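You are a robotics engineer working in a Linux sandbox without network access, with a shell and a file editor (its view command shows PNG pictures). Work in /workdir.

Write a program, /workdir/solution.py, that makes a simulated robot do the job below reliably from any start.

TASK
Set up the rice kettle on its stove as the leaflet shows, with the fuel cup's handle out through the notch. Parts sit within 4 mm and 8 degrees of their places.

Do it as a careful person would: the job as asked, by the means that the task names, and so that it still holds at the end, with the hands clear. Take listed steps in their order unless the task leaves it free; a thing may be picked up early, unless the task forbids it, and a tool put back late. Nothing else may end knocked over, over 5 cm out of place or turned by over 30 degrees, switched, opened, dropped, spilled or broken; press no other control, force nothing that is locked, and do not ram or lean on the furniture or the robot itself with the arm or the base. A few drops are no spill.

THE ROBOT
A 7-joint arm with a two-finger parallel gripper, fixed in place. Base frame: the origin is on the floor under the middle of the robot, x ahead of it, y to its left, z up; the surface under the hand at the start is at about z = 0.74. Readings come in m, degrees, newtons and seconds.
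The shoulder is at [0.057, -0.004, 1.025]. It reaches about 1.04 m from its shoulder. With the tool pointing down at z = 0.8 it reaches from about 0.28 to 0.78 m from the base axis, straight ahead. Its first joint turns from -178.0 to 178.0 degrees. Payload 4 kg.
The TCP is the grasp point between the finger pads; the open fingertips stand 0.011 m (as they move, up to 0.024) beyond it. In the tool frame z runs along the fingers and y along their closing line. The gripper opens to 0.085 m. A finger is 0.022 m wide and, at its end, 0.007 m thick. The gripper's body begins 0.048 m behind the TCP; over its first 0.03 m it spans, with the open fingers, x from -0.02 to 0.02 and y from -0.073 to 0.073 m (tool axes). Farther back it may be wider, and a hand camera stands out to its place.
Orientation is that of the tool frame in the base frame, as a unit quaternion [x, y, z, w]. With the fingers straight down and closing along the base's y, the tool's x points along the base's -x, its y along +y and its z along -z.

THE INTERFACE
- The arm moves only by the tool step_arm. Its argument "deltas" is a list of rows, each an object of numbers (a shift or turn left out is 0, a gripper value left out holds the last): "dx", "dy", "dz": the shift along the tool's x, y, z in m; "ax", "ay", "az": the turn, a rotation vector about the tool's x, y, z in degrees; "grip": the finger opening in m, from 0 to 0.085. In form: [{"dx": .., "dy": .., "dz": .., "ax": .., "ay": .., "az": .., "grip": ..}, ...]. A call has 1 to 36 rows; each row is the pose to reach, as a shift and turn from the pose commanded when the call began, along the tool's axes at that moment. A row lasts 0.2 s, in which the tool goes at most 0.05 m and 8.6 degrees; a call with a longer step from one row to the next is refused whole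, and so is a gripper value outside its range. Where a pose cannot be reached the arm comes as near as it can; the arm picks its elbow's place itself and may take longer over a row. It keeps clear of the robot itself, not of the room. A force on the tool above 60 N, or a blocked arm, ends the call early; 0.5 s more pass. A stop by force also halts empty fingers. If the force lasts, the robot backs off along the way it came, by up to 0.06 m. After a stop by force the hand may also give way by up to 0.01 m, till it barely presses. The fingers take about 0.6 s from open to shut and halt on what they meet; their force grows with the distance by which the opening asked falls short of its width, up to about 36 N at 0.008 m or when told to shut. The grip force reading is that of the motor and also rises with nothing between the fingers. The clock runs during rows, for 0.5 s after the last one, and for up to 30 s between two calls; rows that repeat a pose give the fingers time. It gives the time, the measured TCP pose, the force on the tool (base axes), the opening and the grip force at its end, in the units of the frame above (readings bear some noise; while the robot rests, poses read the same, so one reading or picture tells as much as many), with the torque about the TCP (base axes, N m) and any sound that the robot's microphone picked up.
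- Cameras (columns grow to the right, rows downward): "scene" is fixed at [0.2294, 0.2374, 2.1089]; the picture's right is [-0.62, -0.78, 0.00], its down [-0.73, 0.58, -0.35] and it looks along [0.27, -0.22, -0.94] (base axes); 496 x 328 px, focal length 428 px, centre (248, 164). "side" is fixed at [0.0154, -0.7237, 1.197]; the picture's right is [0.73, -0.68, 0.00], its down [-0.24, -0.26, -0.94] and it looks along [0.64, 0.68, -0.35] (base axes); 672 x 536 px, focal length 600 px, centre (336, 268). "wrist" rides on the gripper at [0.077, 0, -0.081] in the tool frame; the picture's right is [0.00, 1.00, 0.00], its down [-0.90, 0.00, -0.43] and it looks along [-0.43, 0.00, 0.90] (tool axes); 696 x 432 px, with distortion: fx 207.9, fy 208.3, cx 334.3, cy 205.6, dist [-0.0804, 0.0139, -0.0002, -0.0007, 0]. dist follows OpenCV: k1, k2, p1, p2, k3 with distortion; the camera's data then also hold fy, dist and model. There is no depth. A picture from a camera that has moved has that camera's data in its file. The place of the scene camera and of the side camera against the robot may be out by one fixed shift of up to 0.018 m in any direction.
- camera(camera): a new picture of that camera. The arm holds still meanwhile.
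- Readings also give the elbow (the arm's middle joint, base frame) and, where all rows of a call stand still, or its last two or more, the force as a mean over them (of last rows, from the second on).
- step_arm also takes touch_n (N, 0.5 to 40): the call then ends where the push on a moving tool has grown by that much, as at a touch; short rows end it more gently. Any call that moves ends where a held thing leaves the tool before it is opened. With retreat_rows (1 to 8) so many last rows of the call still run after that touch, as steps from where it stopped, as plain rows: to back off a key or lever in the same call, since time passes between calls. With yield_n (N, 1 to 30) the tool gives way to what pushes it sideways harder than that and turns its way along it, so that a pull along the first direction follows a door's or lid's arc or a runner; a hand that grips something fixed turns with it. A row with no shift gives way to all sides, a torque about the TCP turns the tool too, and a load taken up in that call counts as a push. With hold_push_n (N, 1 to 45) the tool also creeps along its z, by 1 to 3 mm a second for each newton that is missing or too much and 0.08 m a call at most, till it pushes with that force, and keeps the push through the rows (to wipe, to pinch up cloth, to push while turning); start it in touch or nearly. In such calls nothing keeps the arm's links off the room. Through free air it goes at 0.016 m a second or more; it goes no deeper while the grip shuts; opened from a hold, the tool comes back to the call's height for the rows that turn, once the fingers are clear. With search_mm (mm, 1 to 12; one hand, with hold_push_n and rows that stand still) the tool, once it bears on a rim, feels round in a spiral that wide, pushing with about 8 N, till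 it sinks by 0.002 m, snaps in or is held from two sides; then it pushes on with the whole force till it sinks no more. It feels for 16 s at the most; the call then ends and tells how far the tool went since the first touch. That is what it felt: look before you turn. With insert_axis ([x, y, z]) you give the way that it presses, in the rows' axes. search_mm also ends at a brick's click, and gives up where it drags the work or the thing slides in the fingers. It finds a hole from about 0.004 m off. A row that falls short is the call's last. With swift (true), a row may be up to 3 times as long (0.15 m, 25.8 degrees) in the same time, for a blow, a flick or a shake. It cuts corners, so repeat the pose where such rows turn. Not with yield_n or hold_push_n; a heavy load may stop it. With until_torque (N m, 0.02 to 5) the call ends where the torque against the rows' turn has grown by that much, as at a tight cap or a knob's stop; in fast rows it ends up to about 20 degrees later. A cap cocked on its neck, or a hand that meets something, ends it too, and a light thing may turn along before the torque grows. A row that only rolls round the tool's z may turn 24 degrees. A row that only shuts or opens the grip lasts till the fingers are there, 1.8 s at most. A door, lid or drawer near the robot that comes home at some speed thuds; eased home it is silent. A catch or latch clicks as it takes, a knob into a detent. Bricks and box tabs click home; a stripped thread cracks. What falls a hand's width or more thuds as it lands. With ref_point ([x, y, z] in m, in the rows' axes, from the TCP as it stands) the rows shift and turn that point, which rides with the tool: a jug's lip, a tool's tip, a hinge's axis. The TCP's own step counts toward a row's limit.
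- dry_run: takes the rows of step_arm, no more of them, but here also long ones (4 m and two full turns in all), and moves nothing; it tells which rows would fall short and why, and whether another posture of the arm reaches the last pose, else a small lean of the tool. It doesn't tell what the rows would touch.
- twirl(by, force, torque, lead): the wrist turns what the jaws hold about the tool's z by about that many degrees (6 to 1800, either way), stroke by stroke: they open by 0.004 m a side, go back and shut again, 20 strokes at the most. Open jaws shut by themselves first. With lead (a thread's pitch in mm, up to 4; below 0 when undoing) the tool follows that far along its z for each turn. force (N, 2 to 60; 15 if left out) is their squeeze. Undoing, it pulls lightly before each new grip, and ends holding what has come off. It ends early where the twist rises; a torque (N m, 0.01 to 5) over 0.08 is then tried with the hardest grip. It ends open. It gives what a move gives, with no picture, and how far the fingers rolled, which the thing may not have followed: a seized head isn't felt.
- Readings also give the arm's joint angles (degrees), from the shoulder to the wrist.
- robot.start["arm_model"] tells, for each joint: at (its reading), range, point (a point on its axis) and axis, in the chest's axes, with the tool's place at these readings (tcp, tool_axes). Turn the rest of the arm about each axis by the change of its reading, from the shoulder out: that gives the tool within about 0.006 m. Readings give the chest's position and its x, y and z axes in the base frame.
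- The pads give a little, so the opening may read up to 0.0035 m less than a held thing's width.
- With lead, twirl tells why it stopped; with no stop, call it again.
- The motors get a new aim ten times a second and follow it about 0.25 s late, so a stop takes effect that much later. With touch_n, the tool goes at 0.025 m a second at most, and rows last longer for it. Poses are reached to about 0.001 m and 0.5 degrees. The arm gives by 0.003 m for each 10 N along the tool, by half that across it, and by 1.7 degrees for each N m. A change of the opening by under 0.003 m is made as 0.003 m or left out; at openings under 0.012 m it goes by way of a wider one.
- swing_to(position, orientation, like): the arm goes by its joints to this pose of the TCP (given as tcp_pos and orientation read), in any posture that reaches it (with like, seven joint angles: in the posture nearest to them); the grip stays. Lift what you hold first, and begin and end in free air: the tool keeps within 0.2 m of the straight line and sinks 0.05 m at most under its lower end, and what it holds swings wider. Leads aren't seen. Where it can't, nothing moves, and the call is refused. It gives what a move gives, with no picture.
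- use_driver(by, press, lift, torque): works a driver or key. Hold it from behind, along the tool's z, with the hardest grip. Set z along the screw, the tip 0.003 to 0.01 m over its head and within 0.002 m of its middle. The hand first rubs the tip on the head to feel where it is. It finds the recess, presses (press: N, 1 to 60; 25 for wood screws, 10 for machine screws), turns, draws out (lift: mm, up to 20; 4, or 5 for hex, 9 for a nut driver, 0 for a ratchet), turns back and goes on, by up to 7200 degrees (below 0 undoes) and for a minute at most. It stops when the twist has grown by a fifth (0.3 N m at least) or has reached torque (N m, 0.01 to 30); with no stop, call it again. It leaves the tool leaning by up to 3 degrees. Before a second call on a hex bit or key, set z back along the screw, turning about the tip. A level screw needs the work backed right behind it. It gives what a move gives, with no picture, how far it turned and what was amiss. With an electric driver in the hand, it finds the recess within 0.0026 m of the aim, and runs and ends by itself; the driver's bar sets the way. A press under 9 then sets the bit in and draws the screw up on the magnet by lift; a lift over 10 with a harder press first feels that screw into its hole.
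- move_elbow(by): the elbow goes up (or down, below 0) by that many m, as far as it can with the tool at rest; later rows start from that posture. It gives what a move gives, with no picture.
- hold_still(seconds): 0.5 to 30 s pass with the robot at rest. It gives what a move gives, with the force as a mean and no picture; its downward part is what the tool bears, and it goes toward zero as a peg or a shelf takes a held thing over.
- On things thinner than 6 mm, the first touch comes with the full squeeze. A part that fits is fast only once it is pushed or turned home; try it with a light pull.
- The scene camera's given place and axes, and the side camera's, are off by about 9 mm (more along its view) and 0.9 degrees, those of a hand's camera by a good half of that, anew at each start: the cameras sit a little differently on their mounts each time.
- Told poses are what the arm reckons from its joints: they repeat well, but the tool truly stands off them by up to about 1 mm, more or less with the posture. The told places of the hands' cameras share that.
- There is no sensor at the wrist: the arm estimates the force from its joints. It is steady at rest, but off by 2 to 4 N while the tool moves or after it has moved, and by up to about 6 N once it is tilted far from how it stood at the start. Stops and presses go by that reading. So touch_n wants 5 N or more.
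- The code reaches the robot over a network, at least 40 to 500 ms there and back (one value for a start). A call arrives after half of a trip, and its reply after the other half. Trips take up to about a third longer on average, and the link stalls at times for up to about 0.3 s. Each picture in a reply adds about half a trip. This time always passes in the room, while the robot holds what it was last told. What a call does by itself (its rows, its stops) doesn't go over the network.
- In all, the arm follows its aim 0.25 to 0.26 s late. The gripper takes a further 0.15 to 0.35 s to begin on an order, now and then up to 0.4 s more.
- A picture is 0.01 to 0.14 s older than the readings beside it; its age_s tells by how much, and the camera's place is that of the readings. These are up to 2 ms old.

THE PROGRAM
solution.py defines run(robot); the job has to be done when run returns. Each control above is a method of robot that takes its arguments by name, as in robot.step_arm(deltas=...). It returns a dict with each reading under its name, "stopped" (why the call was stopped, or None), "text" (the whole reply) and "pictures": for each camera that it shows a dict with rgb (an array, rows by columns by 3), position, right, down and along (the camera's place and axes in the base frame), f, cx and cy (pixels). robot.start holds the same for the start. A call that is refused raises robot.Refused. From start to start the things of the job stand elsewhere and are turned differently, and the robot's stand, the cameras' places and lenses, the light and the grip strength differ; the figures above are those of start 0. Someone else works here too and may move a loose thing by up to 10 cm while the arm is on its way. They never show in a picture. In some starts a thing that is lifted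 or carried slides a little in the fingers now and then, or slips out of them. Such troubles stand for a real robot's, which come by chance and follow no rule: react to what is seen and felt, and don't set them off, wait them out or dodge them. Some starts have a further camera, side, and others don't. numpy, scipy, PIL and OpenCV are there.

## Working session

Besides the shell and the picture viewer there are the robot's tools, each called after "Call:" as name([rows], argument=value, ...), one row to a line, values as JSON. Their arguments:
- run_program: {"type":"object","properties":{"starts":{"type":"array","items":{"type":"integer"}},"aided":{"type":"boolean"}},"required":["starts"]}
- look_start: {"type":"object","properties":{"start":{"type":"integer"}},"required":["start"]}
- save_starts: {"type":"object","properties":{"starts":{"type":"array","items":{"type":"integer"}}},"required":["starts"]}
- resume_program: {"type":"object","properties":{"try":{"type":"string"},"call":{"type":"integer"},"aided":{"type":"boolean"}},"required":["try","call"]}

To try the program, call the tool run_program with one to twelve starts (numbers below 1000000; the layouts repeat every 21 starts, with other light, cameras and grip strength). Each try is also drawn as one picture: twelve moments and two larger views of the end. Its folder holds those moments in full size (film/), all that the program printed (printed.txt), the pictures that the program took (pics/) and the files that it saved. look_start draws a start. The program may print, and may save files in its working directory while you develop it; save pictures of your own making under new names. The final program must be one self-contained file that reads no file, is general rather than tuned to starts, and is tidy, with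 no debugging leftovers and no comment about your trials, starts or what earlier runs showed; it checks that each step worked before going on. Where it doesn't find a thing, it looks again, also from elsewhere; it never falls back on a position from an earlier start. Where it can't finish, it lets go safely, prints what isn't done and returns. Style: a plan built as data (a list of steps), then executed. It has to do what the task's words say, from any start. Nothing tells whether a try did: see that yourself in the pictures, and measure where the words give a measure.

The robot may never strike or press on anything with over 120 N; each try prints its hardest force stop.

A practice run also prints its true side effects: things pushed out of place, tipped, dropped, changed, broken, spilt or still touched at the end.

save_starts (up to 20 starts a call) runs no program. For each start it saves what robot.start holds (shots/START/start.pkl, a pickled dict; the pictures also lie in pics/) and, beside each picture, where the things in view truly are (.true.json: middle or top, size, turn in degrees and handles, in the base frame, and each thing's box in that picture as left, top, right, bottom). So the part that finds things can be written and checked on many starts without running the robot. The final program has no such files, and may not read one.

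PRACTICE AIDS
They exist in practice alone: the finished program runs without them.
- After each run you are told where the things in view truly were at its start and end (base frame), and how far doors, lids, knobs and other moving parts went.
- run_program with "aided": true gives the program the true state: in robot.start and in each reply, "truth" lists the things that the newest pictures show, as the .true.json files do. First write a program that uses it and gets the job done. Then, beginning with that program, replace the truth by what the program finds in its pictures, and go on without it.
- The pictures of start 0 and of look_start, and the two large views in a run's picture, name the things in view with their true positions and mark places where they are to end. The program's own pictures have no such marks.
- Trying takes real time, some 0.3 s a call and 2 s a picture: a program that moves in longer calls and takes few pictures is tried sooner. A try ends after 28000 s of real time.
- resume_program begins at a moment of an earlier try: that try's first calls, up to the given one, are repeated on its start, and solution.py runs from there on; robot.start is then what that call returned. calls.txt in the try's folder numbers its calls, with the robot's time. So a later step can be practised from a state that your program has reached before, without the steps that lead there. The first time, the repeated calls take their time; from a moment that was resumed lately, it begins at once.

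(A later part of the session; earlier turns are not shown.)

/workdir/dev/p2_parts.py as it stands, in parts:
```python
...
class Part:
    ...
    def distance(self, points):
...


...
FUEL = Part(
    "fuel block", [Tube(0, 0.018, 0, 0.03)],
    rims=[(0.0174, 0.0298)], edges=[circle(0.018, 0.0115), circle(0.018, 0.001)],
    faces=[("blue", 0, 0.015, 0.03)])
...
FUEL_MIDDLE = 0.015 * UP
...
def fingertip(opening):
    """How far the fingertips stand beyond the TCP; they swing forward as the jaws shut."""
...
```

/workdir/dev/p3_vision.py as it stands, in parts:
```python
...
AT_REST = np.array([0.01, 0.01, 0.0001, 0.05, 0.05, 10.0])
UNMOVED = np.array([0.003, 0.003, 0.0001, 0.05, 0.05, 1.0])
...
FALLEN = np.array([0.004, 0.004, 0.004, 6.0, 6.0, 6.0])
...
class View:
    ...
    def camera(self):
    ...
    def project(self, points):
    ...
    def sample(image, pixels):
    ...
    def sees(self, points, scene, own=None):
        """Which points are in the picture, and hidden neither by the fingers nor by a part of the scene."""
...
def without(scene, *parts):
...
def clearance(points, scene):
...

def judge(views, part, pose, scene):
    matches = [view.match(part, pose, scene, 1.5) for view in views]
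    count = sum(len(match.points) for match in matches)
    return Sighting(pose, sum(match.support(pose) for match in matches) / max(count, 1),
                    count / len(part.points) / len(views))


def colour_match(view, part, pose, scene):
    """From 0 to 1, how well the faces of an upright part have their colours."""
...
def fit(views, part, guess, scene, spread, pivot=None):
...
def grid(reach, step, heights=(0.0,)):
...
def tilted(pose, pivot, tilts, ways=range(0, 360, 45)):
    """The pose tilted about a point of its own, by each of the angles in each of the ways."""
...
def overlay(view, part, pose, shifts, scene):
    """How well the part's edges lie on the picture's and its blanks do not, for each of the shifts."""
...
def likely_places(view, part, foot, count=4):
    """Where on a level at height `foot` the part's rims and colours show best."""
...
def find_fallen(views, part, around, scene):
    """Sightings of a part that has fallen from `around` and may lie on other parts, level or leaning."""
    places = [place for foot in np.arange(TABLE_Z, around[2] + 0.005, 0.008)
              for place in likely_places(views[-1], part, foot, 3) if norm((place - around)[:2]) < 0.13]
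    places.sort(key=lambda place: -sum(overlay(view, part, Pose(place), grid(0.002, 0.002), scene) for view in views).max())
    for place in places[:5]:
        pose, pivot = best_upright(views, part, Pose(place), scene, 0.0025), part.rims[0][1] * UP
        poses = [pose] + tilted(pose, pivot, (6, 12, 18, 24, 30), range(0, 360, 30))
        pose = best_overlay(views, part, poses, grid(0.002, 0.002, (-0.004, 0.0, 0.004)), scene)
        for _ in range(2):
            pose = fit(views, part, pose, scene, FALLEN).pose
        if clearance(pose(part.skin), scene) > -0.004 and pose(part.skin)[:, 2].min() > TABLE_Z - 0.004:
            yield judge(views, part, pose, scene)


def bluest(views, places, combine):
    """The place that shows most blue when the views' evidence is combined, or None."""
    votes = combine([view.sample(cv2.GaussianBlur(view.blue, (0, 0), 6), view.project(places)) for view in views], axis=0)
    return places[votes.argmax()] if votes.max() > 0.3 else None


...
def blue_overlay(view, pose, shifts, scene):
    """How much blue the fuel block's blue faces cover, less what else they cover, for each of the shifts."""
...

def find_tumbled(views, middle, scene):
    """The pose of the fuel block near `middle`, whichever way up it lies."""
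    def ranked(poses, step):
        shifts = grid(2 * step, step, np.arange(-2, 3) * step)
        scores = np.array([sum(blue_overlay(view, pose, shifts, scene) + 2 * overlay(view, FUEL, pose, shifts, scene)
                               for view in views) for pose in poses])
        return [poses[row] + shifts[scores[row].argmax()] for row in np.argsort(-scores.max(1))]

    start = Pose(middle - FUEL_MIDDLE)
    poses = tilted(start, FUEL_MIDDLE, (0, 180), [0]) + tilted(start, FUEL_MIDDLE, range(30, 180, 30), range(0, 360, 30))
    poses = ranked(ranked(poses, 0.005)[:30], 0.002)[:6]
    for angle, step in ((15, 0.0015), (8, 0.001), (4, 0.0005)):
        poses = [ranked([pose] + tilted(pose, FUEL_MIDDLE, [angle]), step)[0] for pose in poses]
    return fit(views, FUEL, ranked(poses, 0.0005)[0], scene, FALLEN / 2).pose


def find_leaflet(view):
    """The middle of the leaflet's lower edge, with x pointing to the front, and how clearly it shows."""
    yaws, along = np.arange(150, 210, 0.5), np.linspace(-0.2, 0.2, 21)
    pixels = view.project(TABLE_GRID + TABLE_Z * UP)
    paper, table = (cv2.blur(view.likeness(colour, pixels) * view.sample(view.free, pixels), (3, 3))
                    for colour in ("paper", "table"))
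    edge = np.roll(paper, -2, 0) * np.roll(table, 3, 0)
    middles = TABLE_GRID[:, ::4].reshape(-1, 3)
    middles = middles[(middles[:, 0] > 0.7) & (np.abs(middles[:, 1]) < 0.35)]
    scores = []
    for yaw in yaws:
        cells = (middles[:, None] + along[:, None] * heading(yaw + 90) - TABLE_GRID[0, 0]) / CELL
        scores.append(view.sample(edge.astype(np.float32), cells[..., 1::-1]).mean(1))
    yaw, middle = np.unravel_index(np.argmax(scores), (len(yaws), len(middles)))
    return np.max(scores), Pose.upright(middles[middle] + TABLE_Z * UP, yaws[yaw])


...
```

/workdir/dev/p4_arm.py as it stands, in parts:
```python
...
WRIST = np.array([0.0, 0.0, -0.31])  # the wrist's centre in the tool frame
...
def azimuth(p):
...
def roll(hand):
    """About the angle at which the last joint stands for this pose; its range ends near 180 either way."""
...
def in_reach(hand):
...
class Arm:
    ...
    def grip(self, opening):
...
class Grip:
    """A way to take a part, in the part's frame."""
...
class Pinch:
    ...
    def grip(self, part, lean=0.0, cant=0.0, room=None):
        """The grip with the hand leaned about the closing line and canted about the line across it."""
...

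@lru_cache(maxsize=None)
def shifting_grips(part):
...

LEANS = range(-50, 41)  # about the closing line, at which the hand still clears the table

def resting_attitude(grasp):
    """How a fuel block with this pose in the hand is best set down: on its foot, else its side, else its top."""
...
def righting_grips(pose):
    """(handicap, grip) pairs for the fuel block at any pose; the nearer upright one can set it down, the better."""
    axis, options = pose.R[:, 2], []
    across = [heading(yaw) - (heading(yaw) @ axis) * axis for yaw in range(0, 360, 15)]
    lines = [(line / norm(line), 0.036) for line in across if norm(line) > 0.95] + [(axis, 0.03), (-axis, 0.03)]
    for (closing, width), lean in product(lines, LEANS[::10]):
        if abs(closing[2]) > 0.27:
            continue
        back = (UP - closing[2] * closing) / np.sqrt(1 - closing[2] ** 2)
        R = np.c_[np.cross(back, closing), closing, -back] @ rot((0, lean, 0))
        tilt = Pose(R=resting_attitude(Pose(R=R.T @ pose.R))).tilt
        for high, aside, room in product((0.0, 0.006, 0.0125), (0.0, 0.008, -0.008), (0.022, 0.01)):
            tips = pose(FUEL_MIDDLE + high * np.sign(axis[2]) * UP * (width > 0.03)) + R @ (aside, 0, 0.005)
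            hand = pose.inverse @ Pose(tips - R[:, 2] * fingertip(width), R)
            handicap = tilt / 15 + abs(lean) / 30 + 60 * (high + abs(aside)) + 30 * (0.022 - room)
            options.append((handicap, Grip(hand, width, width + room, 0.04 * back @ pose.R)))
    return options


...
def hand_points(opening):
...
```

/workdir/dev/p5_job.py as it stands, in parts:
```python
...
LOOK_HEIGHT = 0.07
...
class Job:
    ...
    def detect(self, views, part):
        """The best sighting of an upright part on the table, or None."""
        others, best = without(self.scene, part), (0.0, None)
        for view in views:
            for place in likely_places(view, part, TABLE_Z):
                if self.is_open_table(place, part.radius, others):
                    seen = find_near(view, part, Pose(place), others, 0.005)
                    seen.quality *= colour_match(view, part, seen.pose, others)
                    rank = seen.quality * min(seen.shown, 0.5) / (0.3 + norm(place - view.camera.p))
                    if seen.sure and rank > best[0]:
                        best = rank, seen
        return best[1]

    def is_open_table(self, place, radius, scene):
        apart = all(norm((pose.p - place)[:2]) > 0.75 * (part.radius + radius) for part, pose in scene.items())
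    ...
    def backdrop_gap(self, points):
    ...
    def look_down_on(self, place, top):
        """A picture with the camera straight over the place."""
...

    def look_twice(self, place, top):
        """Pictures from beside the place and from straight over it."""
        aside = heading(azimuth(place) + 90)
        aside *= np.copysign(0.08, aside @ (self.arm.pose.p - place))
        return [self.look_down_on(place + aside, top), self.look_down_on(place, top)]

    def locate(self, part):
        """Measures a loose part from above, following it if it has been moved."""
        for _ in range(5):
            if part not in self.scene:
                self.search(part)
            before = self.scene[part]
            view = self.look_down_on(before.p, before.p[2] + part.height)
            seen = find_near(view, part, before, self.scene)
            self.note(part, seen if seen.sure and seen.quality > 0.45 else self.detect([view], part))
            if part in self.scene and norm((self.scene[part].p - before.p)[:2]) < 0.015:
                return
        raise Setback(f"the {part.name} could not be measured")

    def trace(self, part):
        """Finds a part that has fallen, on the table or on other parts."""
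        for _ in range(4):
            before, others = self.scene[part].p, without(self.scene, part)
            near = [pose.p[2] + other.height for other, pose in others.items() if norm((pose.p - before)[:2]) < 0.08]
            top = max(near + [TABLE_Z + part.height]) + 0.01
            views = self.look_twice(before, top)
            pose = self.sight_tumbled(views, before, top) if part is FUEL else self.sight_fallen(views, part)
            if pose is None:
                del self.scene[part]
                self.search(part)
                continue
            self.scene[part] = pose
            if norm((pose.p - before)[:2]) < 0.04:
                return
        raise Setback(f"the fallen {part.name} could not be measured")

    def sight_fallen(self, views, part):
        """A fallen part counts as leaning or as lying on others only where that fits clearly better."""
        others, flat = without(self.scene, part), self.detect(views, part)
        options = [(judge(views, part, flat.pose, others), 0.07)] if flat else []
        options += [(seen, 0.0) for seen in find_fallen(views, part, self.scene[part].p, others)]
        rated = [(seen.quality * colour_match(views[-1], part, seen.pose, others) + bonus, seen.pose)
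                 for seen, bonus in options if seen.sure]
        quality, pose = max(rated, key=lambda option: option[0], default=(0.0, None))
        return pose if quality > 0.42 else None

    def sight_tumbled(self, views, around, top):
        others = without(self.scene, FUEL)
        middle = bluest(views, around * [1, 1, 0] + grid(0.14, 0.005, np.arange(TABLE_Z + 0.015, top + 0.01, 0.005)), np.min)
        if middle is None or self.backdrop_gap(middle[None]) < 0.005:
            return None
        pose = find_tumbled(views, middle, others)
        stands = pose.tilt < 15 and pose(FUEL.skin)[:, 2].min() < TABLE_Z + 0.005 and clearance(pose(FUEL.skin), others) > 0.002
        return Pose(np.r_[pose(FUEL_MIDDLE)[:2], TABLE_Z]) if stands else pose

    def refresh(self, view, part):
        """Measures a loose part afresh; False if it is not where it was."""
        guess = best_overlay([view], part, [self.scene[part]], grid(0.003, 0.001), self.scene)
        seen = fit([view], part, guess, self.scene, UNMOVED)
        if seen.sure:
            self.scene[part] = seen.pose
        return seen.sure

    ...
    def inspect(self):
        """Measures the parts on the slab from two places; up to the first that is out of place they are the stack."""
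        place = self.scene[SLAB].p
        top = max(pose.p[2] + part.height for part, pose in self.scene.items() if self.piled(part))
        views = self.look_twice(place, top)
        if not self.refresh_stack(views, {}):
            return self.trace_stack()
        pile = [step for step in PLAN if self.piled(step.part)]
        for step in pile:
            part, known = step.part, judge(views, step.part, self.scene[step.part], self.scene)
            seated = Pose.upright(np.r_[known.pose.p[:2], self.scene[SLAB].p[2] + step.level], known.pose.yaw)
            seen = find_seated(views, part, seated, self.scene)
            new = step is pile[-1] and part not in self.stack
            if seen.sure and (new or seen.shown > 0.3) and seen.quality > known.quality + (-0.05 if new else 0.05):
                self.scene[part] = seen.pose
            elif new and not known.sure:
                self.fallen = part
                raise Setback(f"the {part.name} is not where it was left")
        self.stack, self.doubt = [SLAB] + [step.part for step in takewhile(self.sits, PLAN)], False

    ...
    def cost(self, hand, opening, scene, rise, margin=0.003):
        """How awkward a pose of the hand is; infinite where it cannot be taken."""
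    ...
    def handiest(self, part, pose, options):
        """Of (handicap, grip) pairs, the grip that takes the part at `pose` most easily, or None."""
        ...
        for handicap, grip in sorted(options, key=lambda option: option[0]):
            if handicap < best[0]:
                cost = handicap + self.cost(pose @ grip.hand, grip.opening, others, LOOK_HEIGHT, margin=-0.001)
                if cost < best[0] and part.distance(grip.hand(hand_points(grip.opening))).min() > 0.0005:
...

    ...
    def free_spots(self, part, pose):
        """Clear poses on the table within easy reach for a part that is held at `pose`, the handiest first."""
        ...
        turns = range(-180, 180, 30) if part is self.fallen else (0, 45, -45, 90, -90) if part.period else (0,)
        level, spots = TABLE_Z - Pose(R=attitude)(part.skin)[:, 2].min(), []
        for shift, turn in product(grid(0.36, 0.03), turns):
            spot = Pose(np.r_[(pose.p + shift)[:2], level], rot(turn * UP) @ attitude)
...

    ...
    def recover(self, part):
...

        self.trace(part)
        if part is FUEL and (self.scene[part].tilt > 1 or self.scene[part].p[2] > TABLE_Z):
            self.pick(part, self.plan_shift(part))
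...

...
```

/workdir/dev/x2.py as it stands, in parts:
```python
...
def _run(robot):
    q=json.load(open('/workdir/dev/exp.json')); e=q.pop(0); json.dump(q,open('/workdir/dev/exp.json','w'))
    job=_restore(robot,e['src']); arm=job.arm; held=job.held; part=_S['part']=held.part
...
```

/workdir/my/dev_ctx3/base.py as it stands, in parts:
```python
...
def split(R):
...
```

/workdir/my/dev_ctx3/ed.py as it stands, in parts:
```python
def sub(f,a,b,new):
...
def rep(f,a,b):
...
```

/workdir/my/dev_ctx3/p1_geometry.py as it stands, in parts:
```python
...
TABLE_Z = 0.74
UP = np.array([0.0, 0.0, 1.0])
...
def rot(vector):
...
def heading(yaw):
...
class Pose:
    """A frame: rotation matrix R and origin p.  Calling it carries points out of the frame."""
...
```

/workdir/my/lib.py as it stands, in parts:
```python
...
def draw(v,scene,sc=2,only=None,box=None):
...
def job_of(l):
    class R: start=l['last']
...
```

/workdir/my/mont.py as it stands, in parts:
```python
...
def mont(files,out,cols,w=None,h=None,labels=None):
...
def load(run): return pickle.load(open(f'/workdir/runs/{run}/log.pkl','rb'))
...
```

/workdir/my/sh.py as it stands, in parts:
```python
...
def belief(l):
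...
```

Call:
resume_program(try="015_start22", call=87, aided=true)

```text
start 22: the program ran to its end; ended at 321 s after 47 calls; force stops 0; side effects: none; picture: runs/024_start22/film.png
truly, at the start (base frame, m): round stove slab middle [0.577, 0.066, 0.749], turned 3.0 degrees; clay stove middle [0.491, 0.268, 0.78], turned -72.0 degrees; iron fuel cup middle [0.518, 0.436, 0.753], turned 39.0 degrees; blue fuel block middle [0.431, -0.203, 0.755], turned 128.0 degrees; iron stove ring middle [0.734, 0.243, 0.749], turned -96.0 degrees; flanged rice kettle middle [0.545, -0.128, 0.776], turned -17.0 degrees; steamer insert middle [0.714, -0.358, 0.755], turned 58.0 degrees; wooden kettle lid middle [0.749, -0.099, 0.761], turned 176.0 degrees
truly, at the end (base frame, m): round stove slab middle [0.577, 0.066, 0.749], turned 3.0 degrees; clay stove middle [0.577, 0.066, 0.792], turned -91.0 degrees; iron fuel cup middle [0.542, 0.067, 0.773], turned -91.0 degrees; blue fuel block middle [0.418, -0.013, 0.758], turned -149.0 degrees; iron stove ring middle [0.734, 0.243, 0.749], turned -96.0 degrees; flanged rice kettle middle [0.545, -0.128, 0.776], turned -17.0 degrees; steamer insert middle [0.714, -0.358, 0.755], turned 58.0 degrees; wooden kettle lid middle [0.749, -0.099, 0.761], turned 176.0 degrees
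the fuel block slipped out of the fingers
{'src': '015_start22', 'd': 0.16, 'lean': 50, 'tries': 5} {'fuel block': 'r96 z18 t90'}
Setback: there is no room for the fuel block.
Setback: there is no room for the fuel block.
Setback: there is no room for the fuel block.
Setback: there is no room for the fuel block.
Setback: there is no room for the fuel block.
end {'fuel block': 'r179 z18 t90'}
stack fuel cup
```

Call:
resume_program(try="015_start22", call=87, aided=true)

```text
start 22: the program ran to its end; ended at 317 s after 49 calls; force stops 0; side effects: none; picture: runs/025_start22/film.png
truly, at the start (base frame, m): round stove slab middle [0.577, 0.066, 0.749], turned 3.0 degrees; clay stove middle [0.491, 0.268, 0.78], turned -72.0 degrees; iron fuel cup middle [0.518, 0.436, 0.753], turned 39.0 degrees; blue fuel block middle [0.431, -0.203, 0.755], turned 128.0 degrees; iron stove ring middle [0.734, 0.243, 0.749], turned -96.0 degrees; flanged rice kettle middle [0.545, -0.128, 0.776], turned -17.0 degrees; steamer insert middle [0.714, -0.358, 0.755], turned 58.0 degrees; wooden kettle lid middle [0.749, -0.099, 0.761], turned 176.0 degrees
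truly, at the end (base frame, m): round stove slab middle [0.577, 0.066, 0.749], turned 3.0 degrees; clay stove middle [0.577, 0.066, 0.792], turned -91.0 degrees; iron fuel cup middle [0.542, 0.067, 0.773], turned -91.0 degrees; blue fuel block middle [0.447, -0.028, 0.755], turned -64.0 degrees; iron stove ring middle [0.734, 0.243, 0.749], turned -96.0 degrees; flanged rice kettle middle [0.545, -0.128, 0.776], turned -17.0 degrees; steamer insert middle [0.714, -0.358, 0.755], turned 58.0 degrees; wooden kettle lid middle [0.749, -0.099, 0.761], turned 176.0 degrees
the fuel block slipped out of the fingers
{'src': '015_start22', 'd': 0.16, 'lean': 0, 'tries': 5, 'flip': 2} {'fuel block': 'r145 z15 t180'}
Setback: there is no room for the fuel block.
Setback: there is no room for the fuel block.
Setback: there is no room for the fuel block.
Setback: there is no room for the fuel block.
Setback: there is no room for the fuel block.
end {'fuel block': 'r162 z15 t180'}
stack fuel cup
```

Call:
resume_program(try="015_start22", call=87, aided=true)

```text
start 22: the program ran to its end; ended at 387 s after 59 calls; force stops 0; side effects: none; picture: runs/026_start22/film.png
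truly, at the start (base frame, m): round stove slab middle [0.577, 0.066, 0.749], turned 3.0 degrees; clay stove middle [0.491, 0.268, 0.78], turned -72.0 degrees; iron fuel cup middle [0.518, 0.436, 0.753], turned 39.0 degrees; blue fuel block middle [0.431, -0.203, 0.755], turned 128.0 degrees; iron stove ring middle [0.734, 0.243, 0.749], turned -96.0 degrees; flanged rice kettle middle [0.545, -0.128, 0.776], turned -17.0 degrees; steamer insert middle [0.714, -0.358, 0.755], turned 58.0 degrees; wooden kettle lid middle [0.749, -0.099, 0.761], turned 176.0 degrees
truly, at the end (base frame, m): round stove slab middle [0.578, 0.067, 0.749], turned 3.0 degrees; clay stove middle [0.578, 0.067, 0.792], turned -94.0 degrees; iron fuel cup middle [0.543, 0.07, 0.773], turned -96.0 degrees; blue fuel block middle [0.559, 0.041, 0.797], turned 164.0 degrees; iron stove ring middle [0.734, 0.243, 0.749], turned -96.0 degrees; flanged rice kettle middle [0.545, -0.128, 0.776], turned -17.0 degrees; steamer insert middle [0.714, -0.358, 0.755], turned 58.0 degrees; wooden kettle lid middle [0.749, -0.099, 0.761], turned 176.0 degrees
the fuel block slipped out of the fingers
{'src': '015_start22', 'd': 0.03, 'tries': 5} {'fuel block': 'r32 z56 t7'}
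Setback: the fingers did not close on the fuel block.
Setback: the fingers did not close on the fuel block.
Setback: the fingers did not close on the fuel block.
Setback: the fingers did not close on the fuel block.
Setback: the fingers did not close on the fuel block.
end {'fuel block': 'r32 z57 t2'}
stack fuel cup
```

```bash
cd /workdir; cat > my/t2.sh <<'E'
#!/bin/bash
for r in "$@"; do for f in /workdir/runs/${r}*/trace.txt; do echo "== $f"; grep -v "^ *[0-9]* *[0-9]*s     \|  pic \|mount \[" $f | sed 's/the force on the tool changed by as much as was asked; the commanded pose now lies on the row.s line, as far along as the tool got/touch/' | cut -c1-${W:-170}; done; done
E
chmod +x my/t2.sh; my/t2.sh 024 025 026
```

```text
== /workdir/runs/024_start22/trace.txt
  7   200s {'src': '015_start22', 'd': 0.16, 'lean': 50, 'tries': 5} {'fuel block': 'r96 z18 t90'}
 12   209s trace fuel block [0.5445 -0.0298 0.7678 y-6.6 t89.2] mid [ 0.5327 -0.0206  0.768 ] [([0.532, -0.018, 0.758], 90)] q0.39 s0.60
 16   224s refresh True fuel block [0.5442 -0.0270 0.7675 y-6.6 t89.2] err [12.2 -9.  32.5] q0.49 s0.55
 21   234s held [-0.2  0.4  8.1] [ 0.  -0.1  0.3] q0.58 w 0.0304  err [13.  -8.  25.4]
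 21   234s pick fuel block J [4, 39, 11, 99, -10, 44, -116] lean 1
 23   247s   # stopped in row 15: touch [0.416, -0.0141, 0.7862] 0.03 [0.7, -0.5, 1.4]
 31   263s trace fuel block [0.4243 -0.0267 0.7573 y0.0 t90.9] mid [ 0.4168 -0.0137  0.7571] [([0.417, -0.014, 0.758], 90)] q0.50 s0.63
 35   275s refresh True fuel block [0.4263 -0.0247 0.7571 y0.0 t90.9] err [  9.3 -10.7  21.1] q0.49 s0.56
 40   284s held [-0.9 -0.2 -0. ] [ 0.2 -0.  -0.4] q0.67 w 0.0357  err [  7.2 -12.8  19. ]
 40   284s pick fuel block J [61, 46, 38, 135, 60, 16, -151] lean 40
 40   284s SETBACK set_down there is no room for the fuel block
 40   284s SETBACK set_down there is no room for the fuel block
 40   284s SETBACK set_down there is no room for the fuel block
 40   284s SETBACK set_down there is no room for the fuel block
 40   284s SETBACK set_down there is no room for the fuel block
 40   284s SETBACK set_down there is no room for the fuel block
 41   311s   # stopped in row 9: touch [0.4133, -0.0014, 0.7706] 0.0357 [2.7, -2.2, -0.4]
 47   319s end {'fuel block': 'r179 z18 t90'}
 47   319s cpu 39
== /workdir/runs/025_start22/trace.txt
  6   196s {'src': '015_start22', 'd': 0.16, 'lean': 0, 'tries': 5, 'flip': 2} {'fuel block': 'r145 z15 t180'}
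 14   210s trace fuel block [0.4469 0.0038 0.7355 y0.0 t6.9] mid [0.4482 0.0025 0.7504] [([0.449, 0.001, 0.755], 180)] q0.62 s0.63
 18   223s refresh True fuel block [0.4489 0.0049 0.7355 y0.0 t6.9] err [-0.1  3.9 -4.5] q0.45 s0.70
 23   233s held [-0.4 -0.2  0.4] [ 0.1 -1.1  0. ] q0.36 w 0.0353  err [ 0.6  4.3 -3.5]
 23   233s pick fuel block J [15, 38, 26, 112, -30, 43, -104] lean 7
 33   257s trace fuel block [0.4478 -0.0280 0.7654 y1.6 t172.1] mid [ 0.4467 -0.0263  0.7505] [([0.448, -0.028, 0.755], 180)] q0.60 s0.62
 37   270s refresh True fuel block [0.4478 -0.0271 0.7654 y1.6 t172.1] err [-0.2  0.9 25.4] q0.81 s0.46
 42   280s held [ 0.3 -0.1  0.1] [-0.  -0.  -0.1] q0.66 w 0.0357  err [ 0.2  0.9 25.5]
 42   280s pick fuel block J [40, 41, 27, 121, 28, 28, -117] lean 30
 42   280s SETBACK set_down there is no room for the fuel block
 42   280s SETBACK set_down there is no room for the fuel block
 42   280s SETBACK set_down there is no room for the fuel block
 42   280s SETBACK set_down there is no room for the fuel block
 42   280s SETBACK set_down there is no room for the fuel block
 42   280s SETBACK set_down there is no room for the fuel block
 43   308s   # stopped in row 9: touch [0.445, -0.0165, 0.7665] 0.0357 [2.4, -0.9, 0.0]
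 49   316s end {'fuel block': 'r162 z15 t180'}
 49   316s cpu 38
== /workdir/runs/026_start22/trace.txt
  6   197s {'src': '015_start22', 'd': 0.03, 'tries': 5} {'fuel block': 'r32 z56 t7'}
 10   203s trace fuel block [0.5639 0.0353 0.7777 y-0.0 t3.1] mid [0.5636 0.036  0.7927] [([0.564, 0.038, 0.796], 7)] q0.66 s0.59
 12   220s refresh True fuel block [0.5627 0.0370 0.7777 y-0.0 t3.1] err [-1.3 -1.  -1.3] q0.60 s0.53
 16   233s SETBACK pick the fingers did not close on the fuel block
 20   239s trace fuel block [0.5637 0.0420 0.7828 y-1.5 t7.5] mid [0.5635 0.04   0.7976] [([0.564, 0.039, 0.797], 3)] q0.63 s0.47
 22   257s refresh True fuel block [0.5643 0.0416 0.7827 y-1.5 t7.5] err [0.3 2.6 2.7] q0.53 s0.56
 26   270s SETBACK pick the fingers did not close on the fuel block
 30   276s trace fuel block [0.5628 0.0413 0.7805 y-0.2 t3.6] mid [0.5623 0.0405 0.7955] [([0.562, 0.04, 0.797], 2)] q0.71 s0.46
 32   295s refresh True fuel block [0.5628 0.0414 0.7805 y-0.2 t3.6] err [ 0.8  1.4 -0.5] q0.67 s0.66
 36   308s SETBACK pick the fingers did not close on the fuel block
 40   314s trace fuel block [0.5607 0.0427 0.7809 y0.0 t5.4] mid [0.5608 0.0413 0.7958] [([0.561, 0.04, 0.797], 1)] q0.69 s0.46
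 42   333s refresh True fuel block [0.5609 0.0427 0.7808 y0.0 t5.4] err [-0.1  2.7 -0.2] q0.62 s0.64
 46   346s SETBACK pick the fingers did not close on the fuel block
 50   352s trace fuel block [0.5599 0.0432 0.7811 y-0.9 t5.4] mid [0.5599 0.0418 0.796 ] [([0.56, 0.041, 0.797], 2)] q0.70 s0.47
 52   370s refresh True fuel block [0.5601 0.0428 0.7811 y-0.9 t5.4] err [0.1 1.8 0.1] q0.60 s0.64
 56   383s SETBACK pick the fingers did not close on the fuel block
 59   386s end {'fuel block': 'r32 z57 t2'}
 59   386s cpu 74
```

```bash
cd /workdir/my; python3 - <<'E'
from lib import *
for run in ('024_start22','025_start22'):
    L=load(run); l=[l for l in L if l['held']][-1]; j=job_of(l); j.fallen=FUEL
    pose=j.arm.pose@j.held.pose
    print(Pose(R=resting_attitude(j.held.pose)).tilt, j.held.pose.p)
    sp=j.free_spots(FUEL,pose); print(len(sp))
    for s in sp[:5]:
        h=s@j.held.pose.inverse; P=h(hand_points(0.056))
        print(s.p.round(3),round(s.yaw),round(s.tilt),np.abs(h.R[:, 2] @ rot(azimuth(h(WRIST)) * UP))[:2].round(2),round(roll(h)),in_reach(h),P[:,2].min().round(4),j.cost(h,0.056,j.scene,0.08))
C=pickle.load(open('/workdir/runs/026_start22/calls.pkl','rb'))
for n,name,kw,r in C:
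    if 10<n<18: print(n,name,kw,r['tcp_pos'],r['width'],r['wrist_force'],r['stopped'],round(Pose(R=Rotation.from_quat(r['orientation']).as_matrix()).tilt))
E
python3 sh.py 026_start22 3 3 234,120,434,320 2 3 4
```

```text
0.8701872076914939 [0.01217209 0.00047275 0.02783601]
1409
[ 0.426 -0.025  0.74 ] 0 1 [0.64 0.43] -34 True 0.7359 inf
[ 0.426 -0.025  0.74 ] 30 1 [0.74 0.21] -16 True 0.7359 inf
[ 0.426 -0.025  0.74 ] -30 1 [0.46 0.61] -53 True 0.7359 inf
[ 0.426 -0.025  0.74 ] 60 1 [0.77 0.03] 2 True 0.7359 inf
[ 0.426 -0.025  0.74 ] -60 1 [0.2  0.74] -75 True 0.7359 inf
92.4988782114107 [0.008581   0.00046064 0.00592041]
1438
[ 0.447 -0.027  0.759] -15 92 [0.62 0.44] -35 True 0.7381 inf
[ 0.447 -0.027  0.759] 15 92 [0.74 0.21] -16 True 0.7381 inf
[ 0.447 -0.027  0.759] 45 92 [0.77 0.03] 2 True 0.7381 inf
[ 0.447 -0.027  0.759] -45 92 [0.43 0.63] -56 True 0.7381 inf
[ 0.447 -0.027  0.759] 75 92 [0.71 0.28] 21 True 0.7381 inf
11 step_arm {} [0.5639, 0.0371, 0.8803] 0.058 [0.0, -1.6, 0.0] None 178
13 step_arm {} [0.5631, 0.0387, 0.8498] 0.058 [0.9, -0.9, 0.4] None 178
14 step_arm {'touch_n': 8.0} [0.563, 0.0383, 0.8108] 0.058 [0.7, 0.0, 0.4] None 178
15 step_arm {} [0.5616, 0.0361, 0.8136] 0.0433 [-5.4, -5.9, 5.2] None 179
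16 step_arm {} [0.5616, 0.0362, 0.8136] 0.058 [0.0, -1.1, -0.4] None 179
17 step_arm {} [0.5088, -0.0375, 0.932] 0.0853 [0.6, -1.0, 0.3] None 180
```

View /workdir/my/o.png

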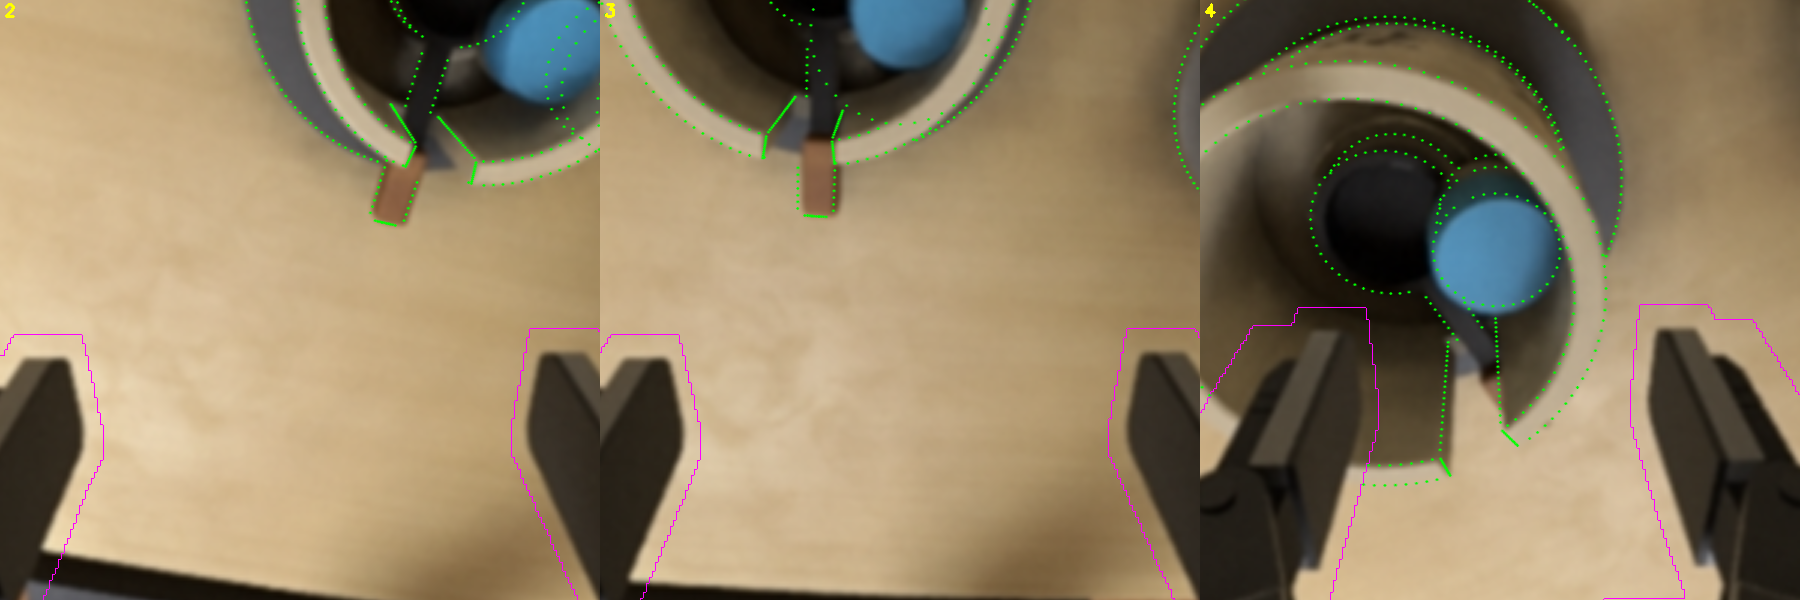

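```bash
cd /workdir/dev; sed -i 's/LEANS = range(-50, 41)/LEANS = range(-40, 51)/' p4_arm.py; python3 - <<'E'
from ed import *
A='p4_arm.py'; J='p5_job.py'; V='p3_vision.py'
sub(A,'''        tilt = Pose(R=resting_attitude(Pose(R=R.T''','''    return options
''','''        rest = Pose(R=resting_attitude(Pose(R=R.T @ pose.R)))
        for high, aside, room in product((0.0, 0.006, 0.0125), (0.0, 0.008, -0.008), (0.022, 0.008)):
            tips = pose(FUEL_MIDDLE + high * np.sign(axis[2]) * UP * (width > 0.03)) + R @ (aside, 0, 0.005)
            hand = pose.inverse @ Pose(tips - R[:, 2] * fingertip(width), R)
            if rest(hand(hand_points(width)))[:, 2].min() > rest(FUEL.skin)[:, 2].min() + 0.0025:
                handicap = rest.tilt / 15 + abs(lean) / 30 + 60 * (high + abs(aside)) + 30 * (0.022 - room)
                options.append((handicap, Grip(hand, width, width + room, 0.04 * back @ pose.R)))
''')
sub(J,'''            if handicap < best[0]:
                cost = handicap''','''        return best[1]

    def plan_shift''','''            cost, hand = handicap, pose @ grip.hand
            for opening in (grip.opening, grip.width):
                if cost < best[0]:
                    cost = max(cost, handicap + self.cost(hand, opening, others, LOOK_HEIGHT, margin=-0.001))
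            if cost < best[0] and part.distance(grip.hand(hand_points(grip.opening))).min() > 0.0005:
                best = cost, grip
''')
sub(V,'''def find_tumbled''','''def find_leaflet''','''def find_tumbled(views, middle, scene):
    """The pose of the fuel block near `middle`, whichever way up it lies."""
    def ranked(poses, step, free=True):
        shifts = grid(2 * step, step, np.arange(-2, 3) * step) if free else grid(4 * step, step)
        scores = np.array([sum(blue_overlay(view, pose, shifts, scene) + 2 * overlay(view, FUEL, pose, shifts, scene)
                               for view in views) for pose in poses])
        return [poses[row] + shifts[scores[row].argmax()] for row in np.argsort(-scores.max(1))]

    start = Pose(middle - FUEL_MIDDLE)
    ends = tilted(start, FUEL_MIDDLE, (0, 180), [0])
    poses = ranked(ends + tilted(start, FUEL_MIDDLE, range(30, 180, 30), range(0, 360, 30)), 0.005)[:30]
    poses = ranked(poses, 0.002)[:6]
    for angle, step in ((15, 0.0015), (8, 0.001), (4, 0.0005)):
        poses = [ranked([pose] + tilted(pose, FUEL_MIDDLE, [angle]), step)[0] for pose in poses]
    loose = fit(views, FUEL, ranked(poses, 0.0005)[0], scene, FALLEN / 2).pose
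    if loose(FUEL_MIDDLE)[2] > TABLE_Z + 0.028 and clearance(loose(FUEL.skin), scene) < 0.008:
        return loose
    resting = [on_table(FUEL, pose) for pose in ends + tilted(start, FUEL_MIDDLE, [90], range(0, 360, 6))]
    pose = ranked(ranked(resting, 0.003, free=False)[:20], 0.0007, free=False)[0]
    return fit(views, FUEL, pose, scene, AT_REST / 3, Pose(pose(FUEL_MIDDLE))).pose


''')
rep(V,'def judge(views','''def on_table(part, pose):
    return pose + (TABLE_Z - pose(part.skin)[:, 2].min()) * UP


def judge(views''')
sub(J,'''        pose = find_tumbled(views''','''    def refresh(self, view''','''        return find_tumbled(views, middle, others)

''')
rep(J,'''        others = without(self.scene, FUEL)
        middle''','''        middle''')
rep(J,"find_tumbled(views, middle, others)","find_tumbled(views, middle, without(self.scene, FUEL))")
rep(J,"self.scene[part].p[2] > TABLE_Z):","self.scene[part].p[2] > TABLE_Z + 0.001):")
rep(J,'''        level, spots = TABLE_Z - Pose(R=attitude)(part.skin)[:, 2].min(), []
''','''        level, spots = on_table(part, Pose(R=attitude)).p[2], []
''')
rep(J,"seen = fit([view], part, guess, self.scene, UNMOVED)","seen = fit([view], part, guess, self.scene, UNMOVED, Pose(guess.p))")
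E
cd ../my; cat > e5.py <<'E'
import sys,time,glob
from lib import *
from sh import belief
def tr(l,name):
    return [(t['centre'],t.get('tilt')) for t in l['truth'] if t['name'].split()[-1]==name]
cases=[('015_start29',(40,41))]
for r in sys.argv[1:]:
    for f in sorted(glob.glob(f'/workdir/runs/{r}*')):
        run=f.split('/')[-1]; L=load(run); I=[i for i,l in enumerate(L) if l['tag']=='recover:fuel block/trace']
        cases+=[(run,tuple(I[k:k+2])) for k in range(0,len(I),2)]
for run,idx in cases:
    L=load(run); vs=[belief(L[i])[0] for i in idx]; j=job_of(L[idx[1]])
    t0=time.time(); p=j.sight_tumbled(vs,j.scene[FUEL].p,0.85)
    if p is None: print(run,idx,None); continue
    T=tr(L[idx[1]],'block')
    print(run,idx,'err',((p(FUEL_MIDDLE)-T[0][0])*1e3).round(1),'tilt',round(p.tilt),T[0][1],'q',round(judge(vs,FUEL,p,without(j.scene,FUEL)).quality,2),round(time.time()-t0,1),end=' ')
    j.scene[FUEL]=p; j.fallen=FUEL; t0=time.time()
    try:
        g=j.plan_shift(FUEL); h=p@g.hand; print('grip',g.width,round(g.opening,3),'lean',round(180-h.tilt),'rest',round(Pose(R=resting_attitude(g.hand.inverse)).tilt),'gap',round(clearance(h(hand_points(g.opening)),without(j.scene,FUEL)),4),round(time.time()-t0,1))
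    except Setback as e: print(e)
E
python3 e5.py 023 024 025 026
```

```text
015_start29 (40, 41) err [-1.7  2.3  0. ] tilt 13 180 q 0.66 2.7 grip 0.036 0.058 lean 0 rest 0 gap 0.004 8.5
023_start22 (2, 3) None
023_start22 (8, 9) err [ 0.4  0.5 -0. ] tilt 90 90 q 0.55 3.6 grip 0.03 0.052 lean 0 rest 90 gap 0.4539 0.1
024_start22 (2, 3) err [ 0.7 -2.6 10. ] tilt 89 90 q 0.39 3.0 grip 0.03 0.052 lean 1 rest 90 gap 0.0111 3.2
024_start22 (6, 7) err [-0.1  0.5 -0.6] tilt 90 90 q 0.5 3.7 grip 0.036 0.058 lean 40 rest 0 gap 0.0281 0.3
025_start22 (2, 3) err [ 0.1 -0.3 -0. ] tilt 0 180 q 0.64 3.5 grip 0.036 0.058 lean 0 rest 0 gap 0.0271 0.3
025_start22 (4, 5) err [ 0.5 -0.4 -0. ] tilt 180 180 q 0.56 3.5 grip 0.036 0.058 lean 40 rest 90 gap 0.0176 1.9
025_start22 (8, 9) err [ 0.3  0.1 -0. ] tilt 180 180 q 0.6 3.6 grip 0.036 0.058 lean 40 rest 90 gap 0.0182 1.9
026_start22 (2, 3) err [-0.4 -2.  -3.3] tilt 3 7 q 0.66 2.7 no grip reaches the fuel block
026_start22 (5, 6) err [-0.5  1.   0.6] tilt 7 3 q 0.63 2.6 grip 0.036 0.044 lean 3 rest 0 gap -0.0004 11.3
026_start22 (8, 9) err [ 0.3  0.5 -1.5] tilt 4 2 q 0.71 2.9 grip 0.036 0.044 lean 0 rest 0 gap 0.0015 11.6
026_start22 (11, 12) err [-0.2  1.3 -1.2] tilt 5 1 q 0.69 2.8 grip 0.036 0.044 lean 3 rest 1 gap 0.0004 11.8
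026_start22 (14, 15) err [-0.1  0.8 -1. ] tilt 5 2 q 0.7 2.7 grip 0.036 0.044 lean 3 rest 0 gap -0.0003 11.4
```

```bash
cd /workdir/my; cat > v5.py <<'E'
import sys
from lib import *
from sh import belief
ims=[]
for a in sys.argv[1:]:
    run,idx=a.split(':'); L=load(run)
    for i in map(int,idx.split(',')):
        v=belief(L[i])[0]; m=np.array([t['centre'] for t in L[i]['truth'] if 'block' in t['name']][0])
        c=v.project(m).astype(int); box=(c[0]-40,c[1]-40,c[0]+40,c[1]+40); print(a,i,(v.camera.p-m).round(3))
        ims.append(draw(v,{},3,box=box)); b=(v.blue[box[1]:box[3],box[0]:box[2]]*255).astype(np.uint8)
        ims.append(cv2.cvtColor(cv2.resize(b,None,fx=3,fy=3),cv2.COLOR_GRAY2BGR))
mont(ims,'o.png',4)
E
python3 v5.py 025_start22:2,3 025_start22:4,5 024_start22:2,3
```

```text
025_start22:2,3 2 [0.079 0.005 0.239]
025_start22:2,3 3 [ 0.065 -0.078  0.239]
025_start22:4,5 4 [ 0.004 -0.077  0.197]
025_start22:4,5 5 [0.004 0.005 0.196]
024_start22:2,3 2 [ 0.006 -0.13   0.271]
024_start22:2,3 3 [ 0.017 -0.048  0.236]
```

View /workdir/my/o.png

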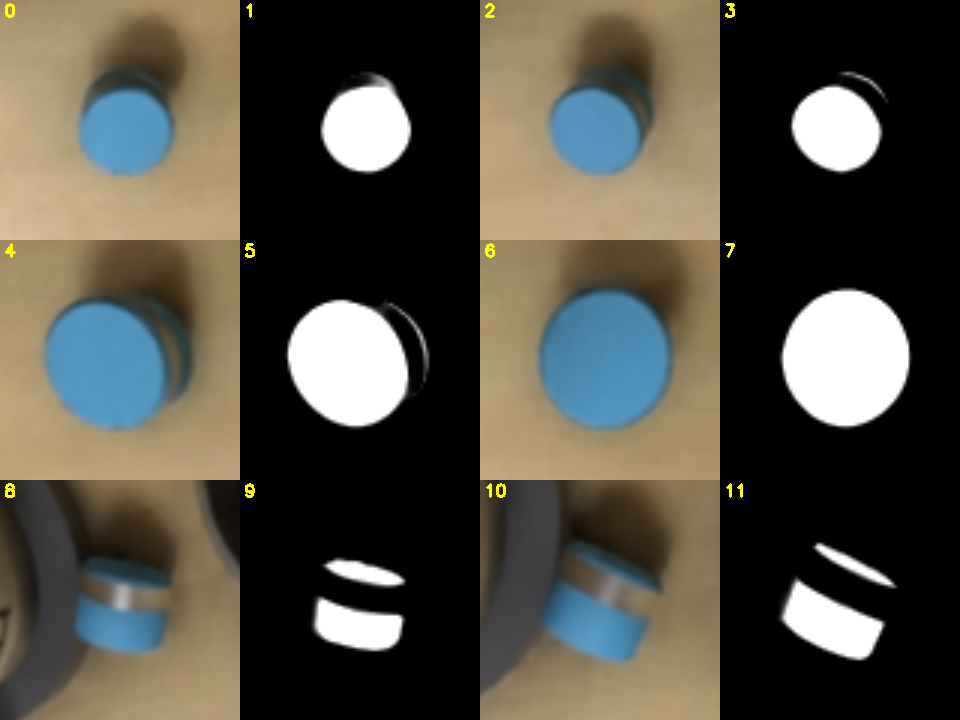

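```bash
cd /workdir/dev; python3 - <<'E'
from ed import *
A='p4_arm.py'; J='p5_job.py'; V='p3_vision.py'
sub(V,'''def find_tumbled''','''def find_leaflet''','''def find_tumbled(views, middle, scene):
    """The pose of the fuel block near `middle`, whichever way up it lies; on the table, if that fits."""
    def scores(pose, shifts=np.zeros((1, 3))):
        return sum(blue_overlay(view, pose, shifts, scene) + 2 * overlay(view, FUEL, pose, shifts, scene) for view in views)

    def ranked(poses, shifts):
        table = np.array([scores(pose, shifts) for pose in poses])
        return [poses[row] + shifts[table[row].argmax()] for row in np.argsort(-table.max(1))]

    start, cube = Pose(middle - FUEL_MIDDLE), grid(2, 1, range(-2, 3))
    ends = tilted(start, FUEL_MIDDLE, (0, 180), [0])
    poses = ranked(ends + tilted(start, FUEL_MIDDLE, range(30, 180, 30), range(0, 360, 30)), 0.005 * cube)
    poses = ranked(poses[:30], 0.002 * cube)[:6]
    for angle, step in ((15, 0.0015), (8, 0.001), (4, 0.0005)):
        poses = [ranked([pose] + tilted(pose, FUEL_MIDDLE, [angle]), step * cube)[0] for pose in poses]
    loose = fit(views, FUEL, ranked(poses, 0.0005 * cube)[0], scene, FALLEN / 2).pose

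    poses = [on_table(FUEL, pose) for pose in ends + tilted(start, FUEL_MIDDLE, [90], range(0, 360, 6))]
    pose = ranked(ranked(poses, grid(0.012, 0.003))[:20], grid(0.003, 0.00075))[0]
    resting = fit(views, FUEL, pose, scene, AT_REST / 3, Pose(pose(FUEL_MIDDLE))).pose
    return resting if clearance(resting(FUEL.skin), scene) > -0.003 and scores(resting) > 0.8 * scores(loose) else loose


''')
sub(J,'''    def look_twice''','''    def locate''','''    def look_across(self, place, top, offsets):
        """Pictures from points on a line across the place, the first on the side where the hand is."""
        aside = heading(azimuth(place) + 90)
        aside *= np.copysign(1, aside @ (self.arm.pose.p - place))
        return [self.look_down_on(place + offset * aside, top) for offset in offsets]

''')
rep(J,"views = self.look_twice(before, top)","views = self.look_across(before, top, (0.08, 0.0, -0.15))")
rep(J,"views = self.look_twice(place, top)","views = self.look_across(place, top, (0.08, 0.0))")
rep(J,"colour_match(views[-1], part, seen.pose, others)","colour_match(views[1], part, seen.pose, others)")
rep(V,"likely_places(views[-1], part, foot, 3)","likely_places(views[1], part, foot, 3)")
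sub(V,'''def bluest''','''@lru_cache''','''def bluest(views, places, scene):
    """The place that shows most blue in the pictures in which it is not hidden, or None."""
    seen = np.array([view.sees(places, scene) for view in views])
    blue = np.array([view.sample(cv2.GaussianBlur(view.blue, (0, 0), 6), view.project(places)) for view in views])
    votes = np.where(seen, blue - 0.25, 0).sum(0)
    return places[votes.argmax()] if votes.max() > 0.3 else None


''')
sub(J,'''    def sight_tumbled''','''    def refresh(self, view''','''    def sight_tumbled(self, views, around, top):
        others, heights = without(self.scene, FUEL), np.arange(TABLE_Z + 0.015, top + 0.01, 0.005)
        middle = bluest(views, around * [1, 1, 0] + grid(0.14, 0.005, heights), others)
        if middle is not None and self.backdrop_gap(middle[None]) > 0.005:
            return find_tumbled(views, middle, others)

''')
import json
json.dump([dict(src='015_start22',d=0.16,lean=50,tries=5),dict(src='015_start22',d=0.16,lean=0,tries=5),dict(src='015_start22',d=0.03,tries=5)],open('exp.json','w'))
E
./build.sh x2.py; cd ../my; python3 e5.py 023 024 025 026
```

```text
1653 ../solution.py
015_start29 (40, 41) err [-1.7  2.3  0. ] tilt 13 180 q 0.66 3.6 grip 0.036 0.058 lean 0 rest 0 gap 0.004 7.8
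023_start22 (2, 3) None
023_start22 (8, 9) err [ 0.4  0.5 -0. ] tilt 90 90 q 0.55 3.9 grip 0.03 0.052 lean 0 rest 90 gap 0.4539 0.1
024_start22 (2, 3) err [-0.1  0.4 -0.2] tilt 90 90 q 0.49 3.9 grip 0.03 0.052 lean 10 rest 90 gap 0.0108 2.8
024_start22 (6, 7) err [-0.1  0.5 -0.6] tilt 90 90 q 0.5 3.9 grip 0.036 0.058 lean 40 rest 0 gap 0.0281 0.3
025_start22 (2, 3) err [ 0.1 -0.3 -0. ] tilt 0 180 q 0.63 3.9 grip 0.036 0.058 lean 0 rest 0 gap 0.0271 0.3
025_start22 (4, 5) err [ 0.5 -0.4 -0. ] tilt 180 180 q 0.57 3.7 grip 0.036 0.058 lean 40 rest 90 gap 0.0176 1.8
025_start22 (8, 9) err [ 0.2  0.1 -0. ] tilt 180 180 q 0.61 3.7 grip 0.036 0.058 lean 40 rest 90 gap 0.0182 1.8
026_start22 (2, 3) err [-0.4 -2.  -3.3] tilt 3 7 q 0.66 3.5 no grip reaches the fuel block
026_start22 (5, 6) err [-0.5  1.   0.6] tilt 7 3 q 0.63 3.6 grip 0.036 0.044 lean 3 rest 0 gap -0.0004 11.4
026_start22 (8, 9) err [ 0.3  0.5 -1.5] tilt 4 2 q 0.71 3.8 grip 0.036 0.044 lean 0 rest 0 gap 0.0015 11.2
026_start22 (11, 12) err [-0.2  1.3 -1.2] tilt 5 1 q 0.69 3.8 grip 0.036 0.044 lean 3 rest 1 gap 0.0004 11.1
026_start22 (14, 15) err [-0.1  0.8 -1. ] tilt 5 2 q 0.7 3.7 grip 0.036 0.044 lean 3 rest 0 gap -0.0003 11.3
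```

Call:
resume_program(try="015_start22", call=87, aided=true)

```text
start 22: the program ran to its end; ended at 407 s after 98 calls; force stops 0; side effects: none; picture: runs/027_start22/film.png
truly, at the start (base frame, m): round stove slab middle [0.577, 0.066, 0.749], turned 3.0 degrees; clay stove middle [0.491, 0.268, 0.78], turned -72.0 degrees; iron fuel cup middle [0.518, 0.436, 0.753], turned 39.0 degrees; blue fuel block middle [0.431, -0.203, 0.755], turned 128.0 degrees; iron stove ring middle [0.734, 0.243, 0.749], turned -96.0 degrees; flanged rice kettle middle [0.545, -0.128, 0.776], turned -17.0 degrees; steamer insert middle [0.714, -0.358, 0.755], turned 58.0 degrees; wooden kettle lid middle [0.749, -0.099, 0.761], turned 176.0 degrees
truly, at the end (base frame, m): round stove slab middle [0.577, 0.066, 0.749], turned 3.0 degrees; clay stove middle [0.577, 0.066, 0.792], turned -91.0 degrees; iron fuel cup middle [0.543, 0.067, 0.773], turned -91.0 degrees; blue fuel block middle [0.579, 0.067, 0.783], turned -138.0 degrees; iron stove ring middle [0.734, 0.243, 0.749], turned -96.0 degrees; flanged rice kettle middle [0.545, -0.128, 0.776], turned -17.0 degrees; steamer insert middle [0.714, -0.358, 0.755], turned 58.0 degrees; wooden kettle lid middle [0.749, -0.099, 0.761], turned 176.0 degrees
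the fuel block slipped out of the fingers
{'src': '015_start22', 'd': 0.16, 'lean': 50, 'tries': 5} {'fuel block': 'r96 z18 t90'}
end {'fuel block': 'r1 z43 t0'}
stack fuel block
```

Call:
resume_program(try="015_start22", call=87, aided=true)

```text
start 22: the program ran to its end; ended at 426 s after 108 calls; force stops 0; side effects: none; picture: runs/028_start22/film.png
truly, at the start (base frame, m): round stove slab middle [0.577, 0.066, 0.749], turned 3.0 degrees; clay stove middle [0.491, 0.268, 0.78], turned -72.0 degrees; iron fuel cup middle [0.518, 0.436, 0.753], turned 39.0 degrees; blue fuel block middle [0.431, -0.203, 0.755], turned 128.0 degrees; iron stove ring middle [0.734, 0.243, 0.749], turned -96.0 degrees; flanged rice kettle middle [0.545, -0.128, 0.776], turned -17.0 degrees; steamer insert middle [0.714, -0.358, 0.755], turned 58.0 degrees; wooden kettle lid middle [0.749, -0.099, 0.761], turned 176.0 degrees
truly, at the end (base frame, m): round stove slab middle [0.577, 0.066, 0.749], turned 3.0 degrees; clay stove middle [0.577, 0.066, 0.792], turned -91.0 degrees; iron fuel cup middle [0.542, 0.067, 0.773], turned -91.0 degrees; blue fuel block middle [0.578, 0.067, 0.783], turned 84.0 degrees; iron stove ring middle [0.734, 0.243, 0.749], turned -96.0 degrees; flanged rice kettle middle [0.545, -0.128, 0.776], turned -17.0 degrees; steamer insert middle [0.714, -0.358, 0.755], turned 58.0 degrees; wooden kettle lid middle [0.749, -0.099, 0.761], turned 176.0 degrees
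the fuel block slipped out of the fingers
{'src': '015_start22', 'd': 0.16, 'lean': 0, 'tries': 5} {'fuel block': 'r145 z15 t180'}
Setback: the fingers did not close on the fuel block.
end {'fuel block': 'r1 z43 t0'}
stack fuel block
```

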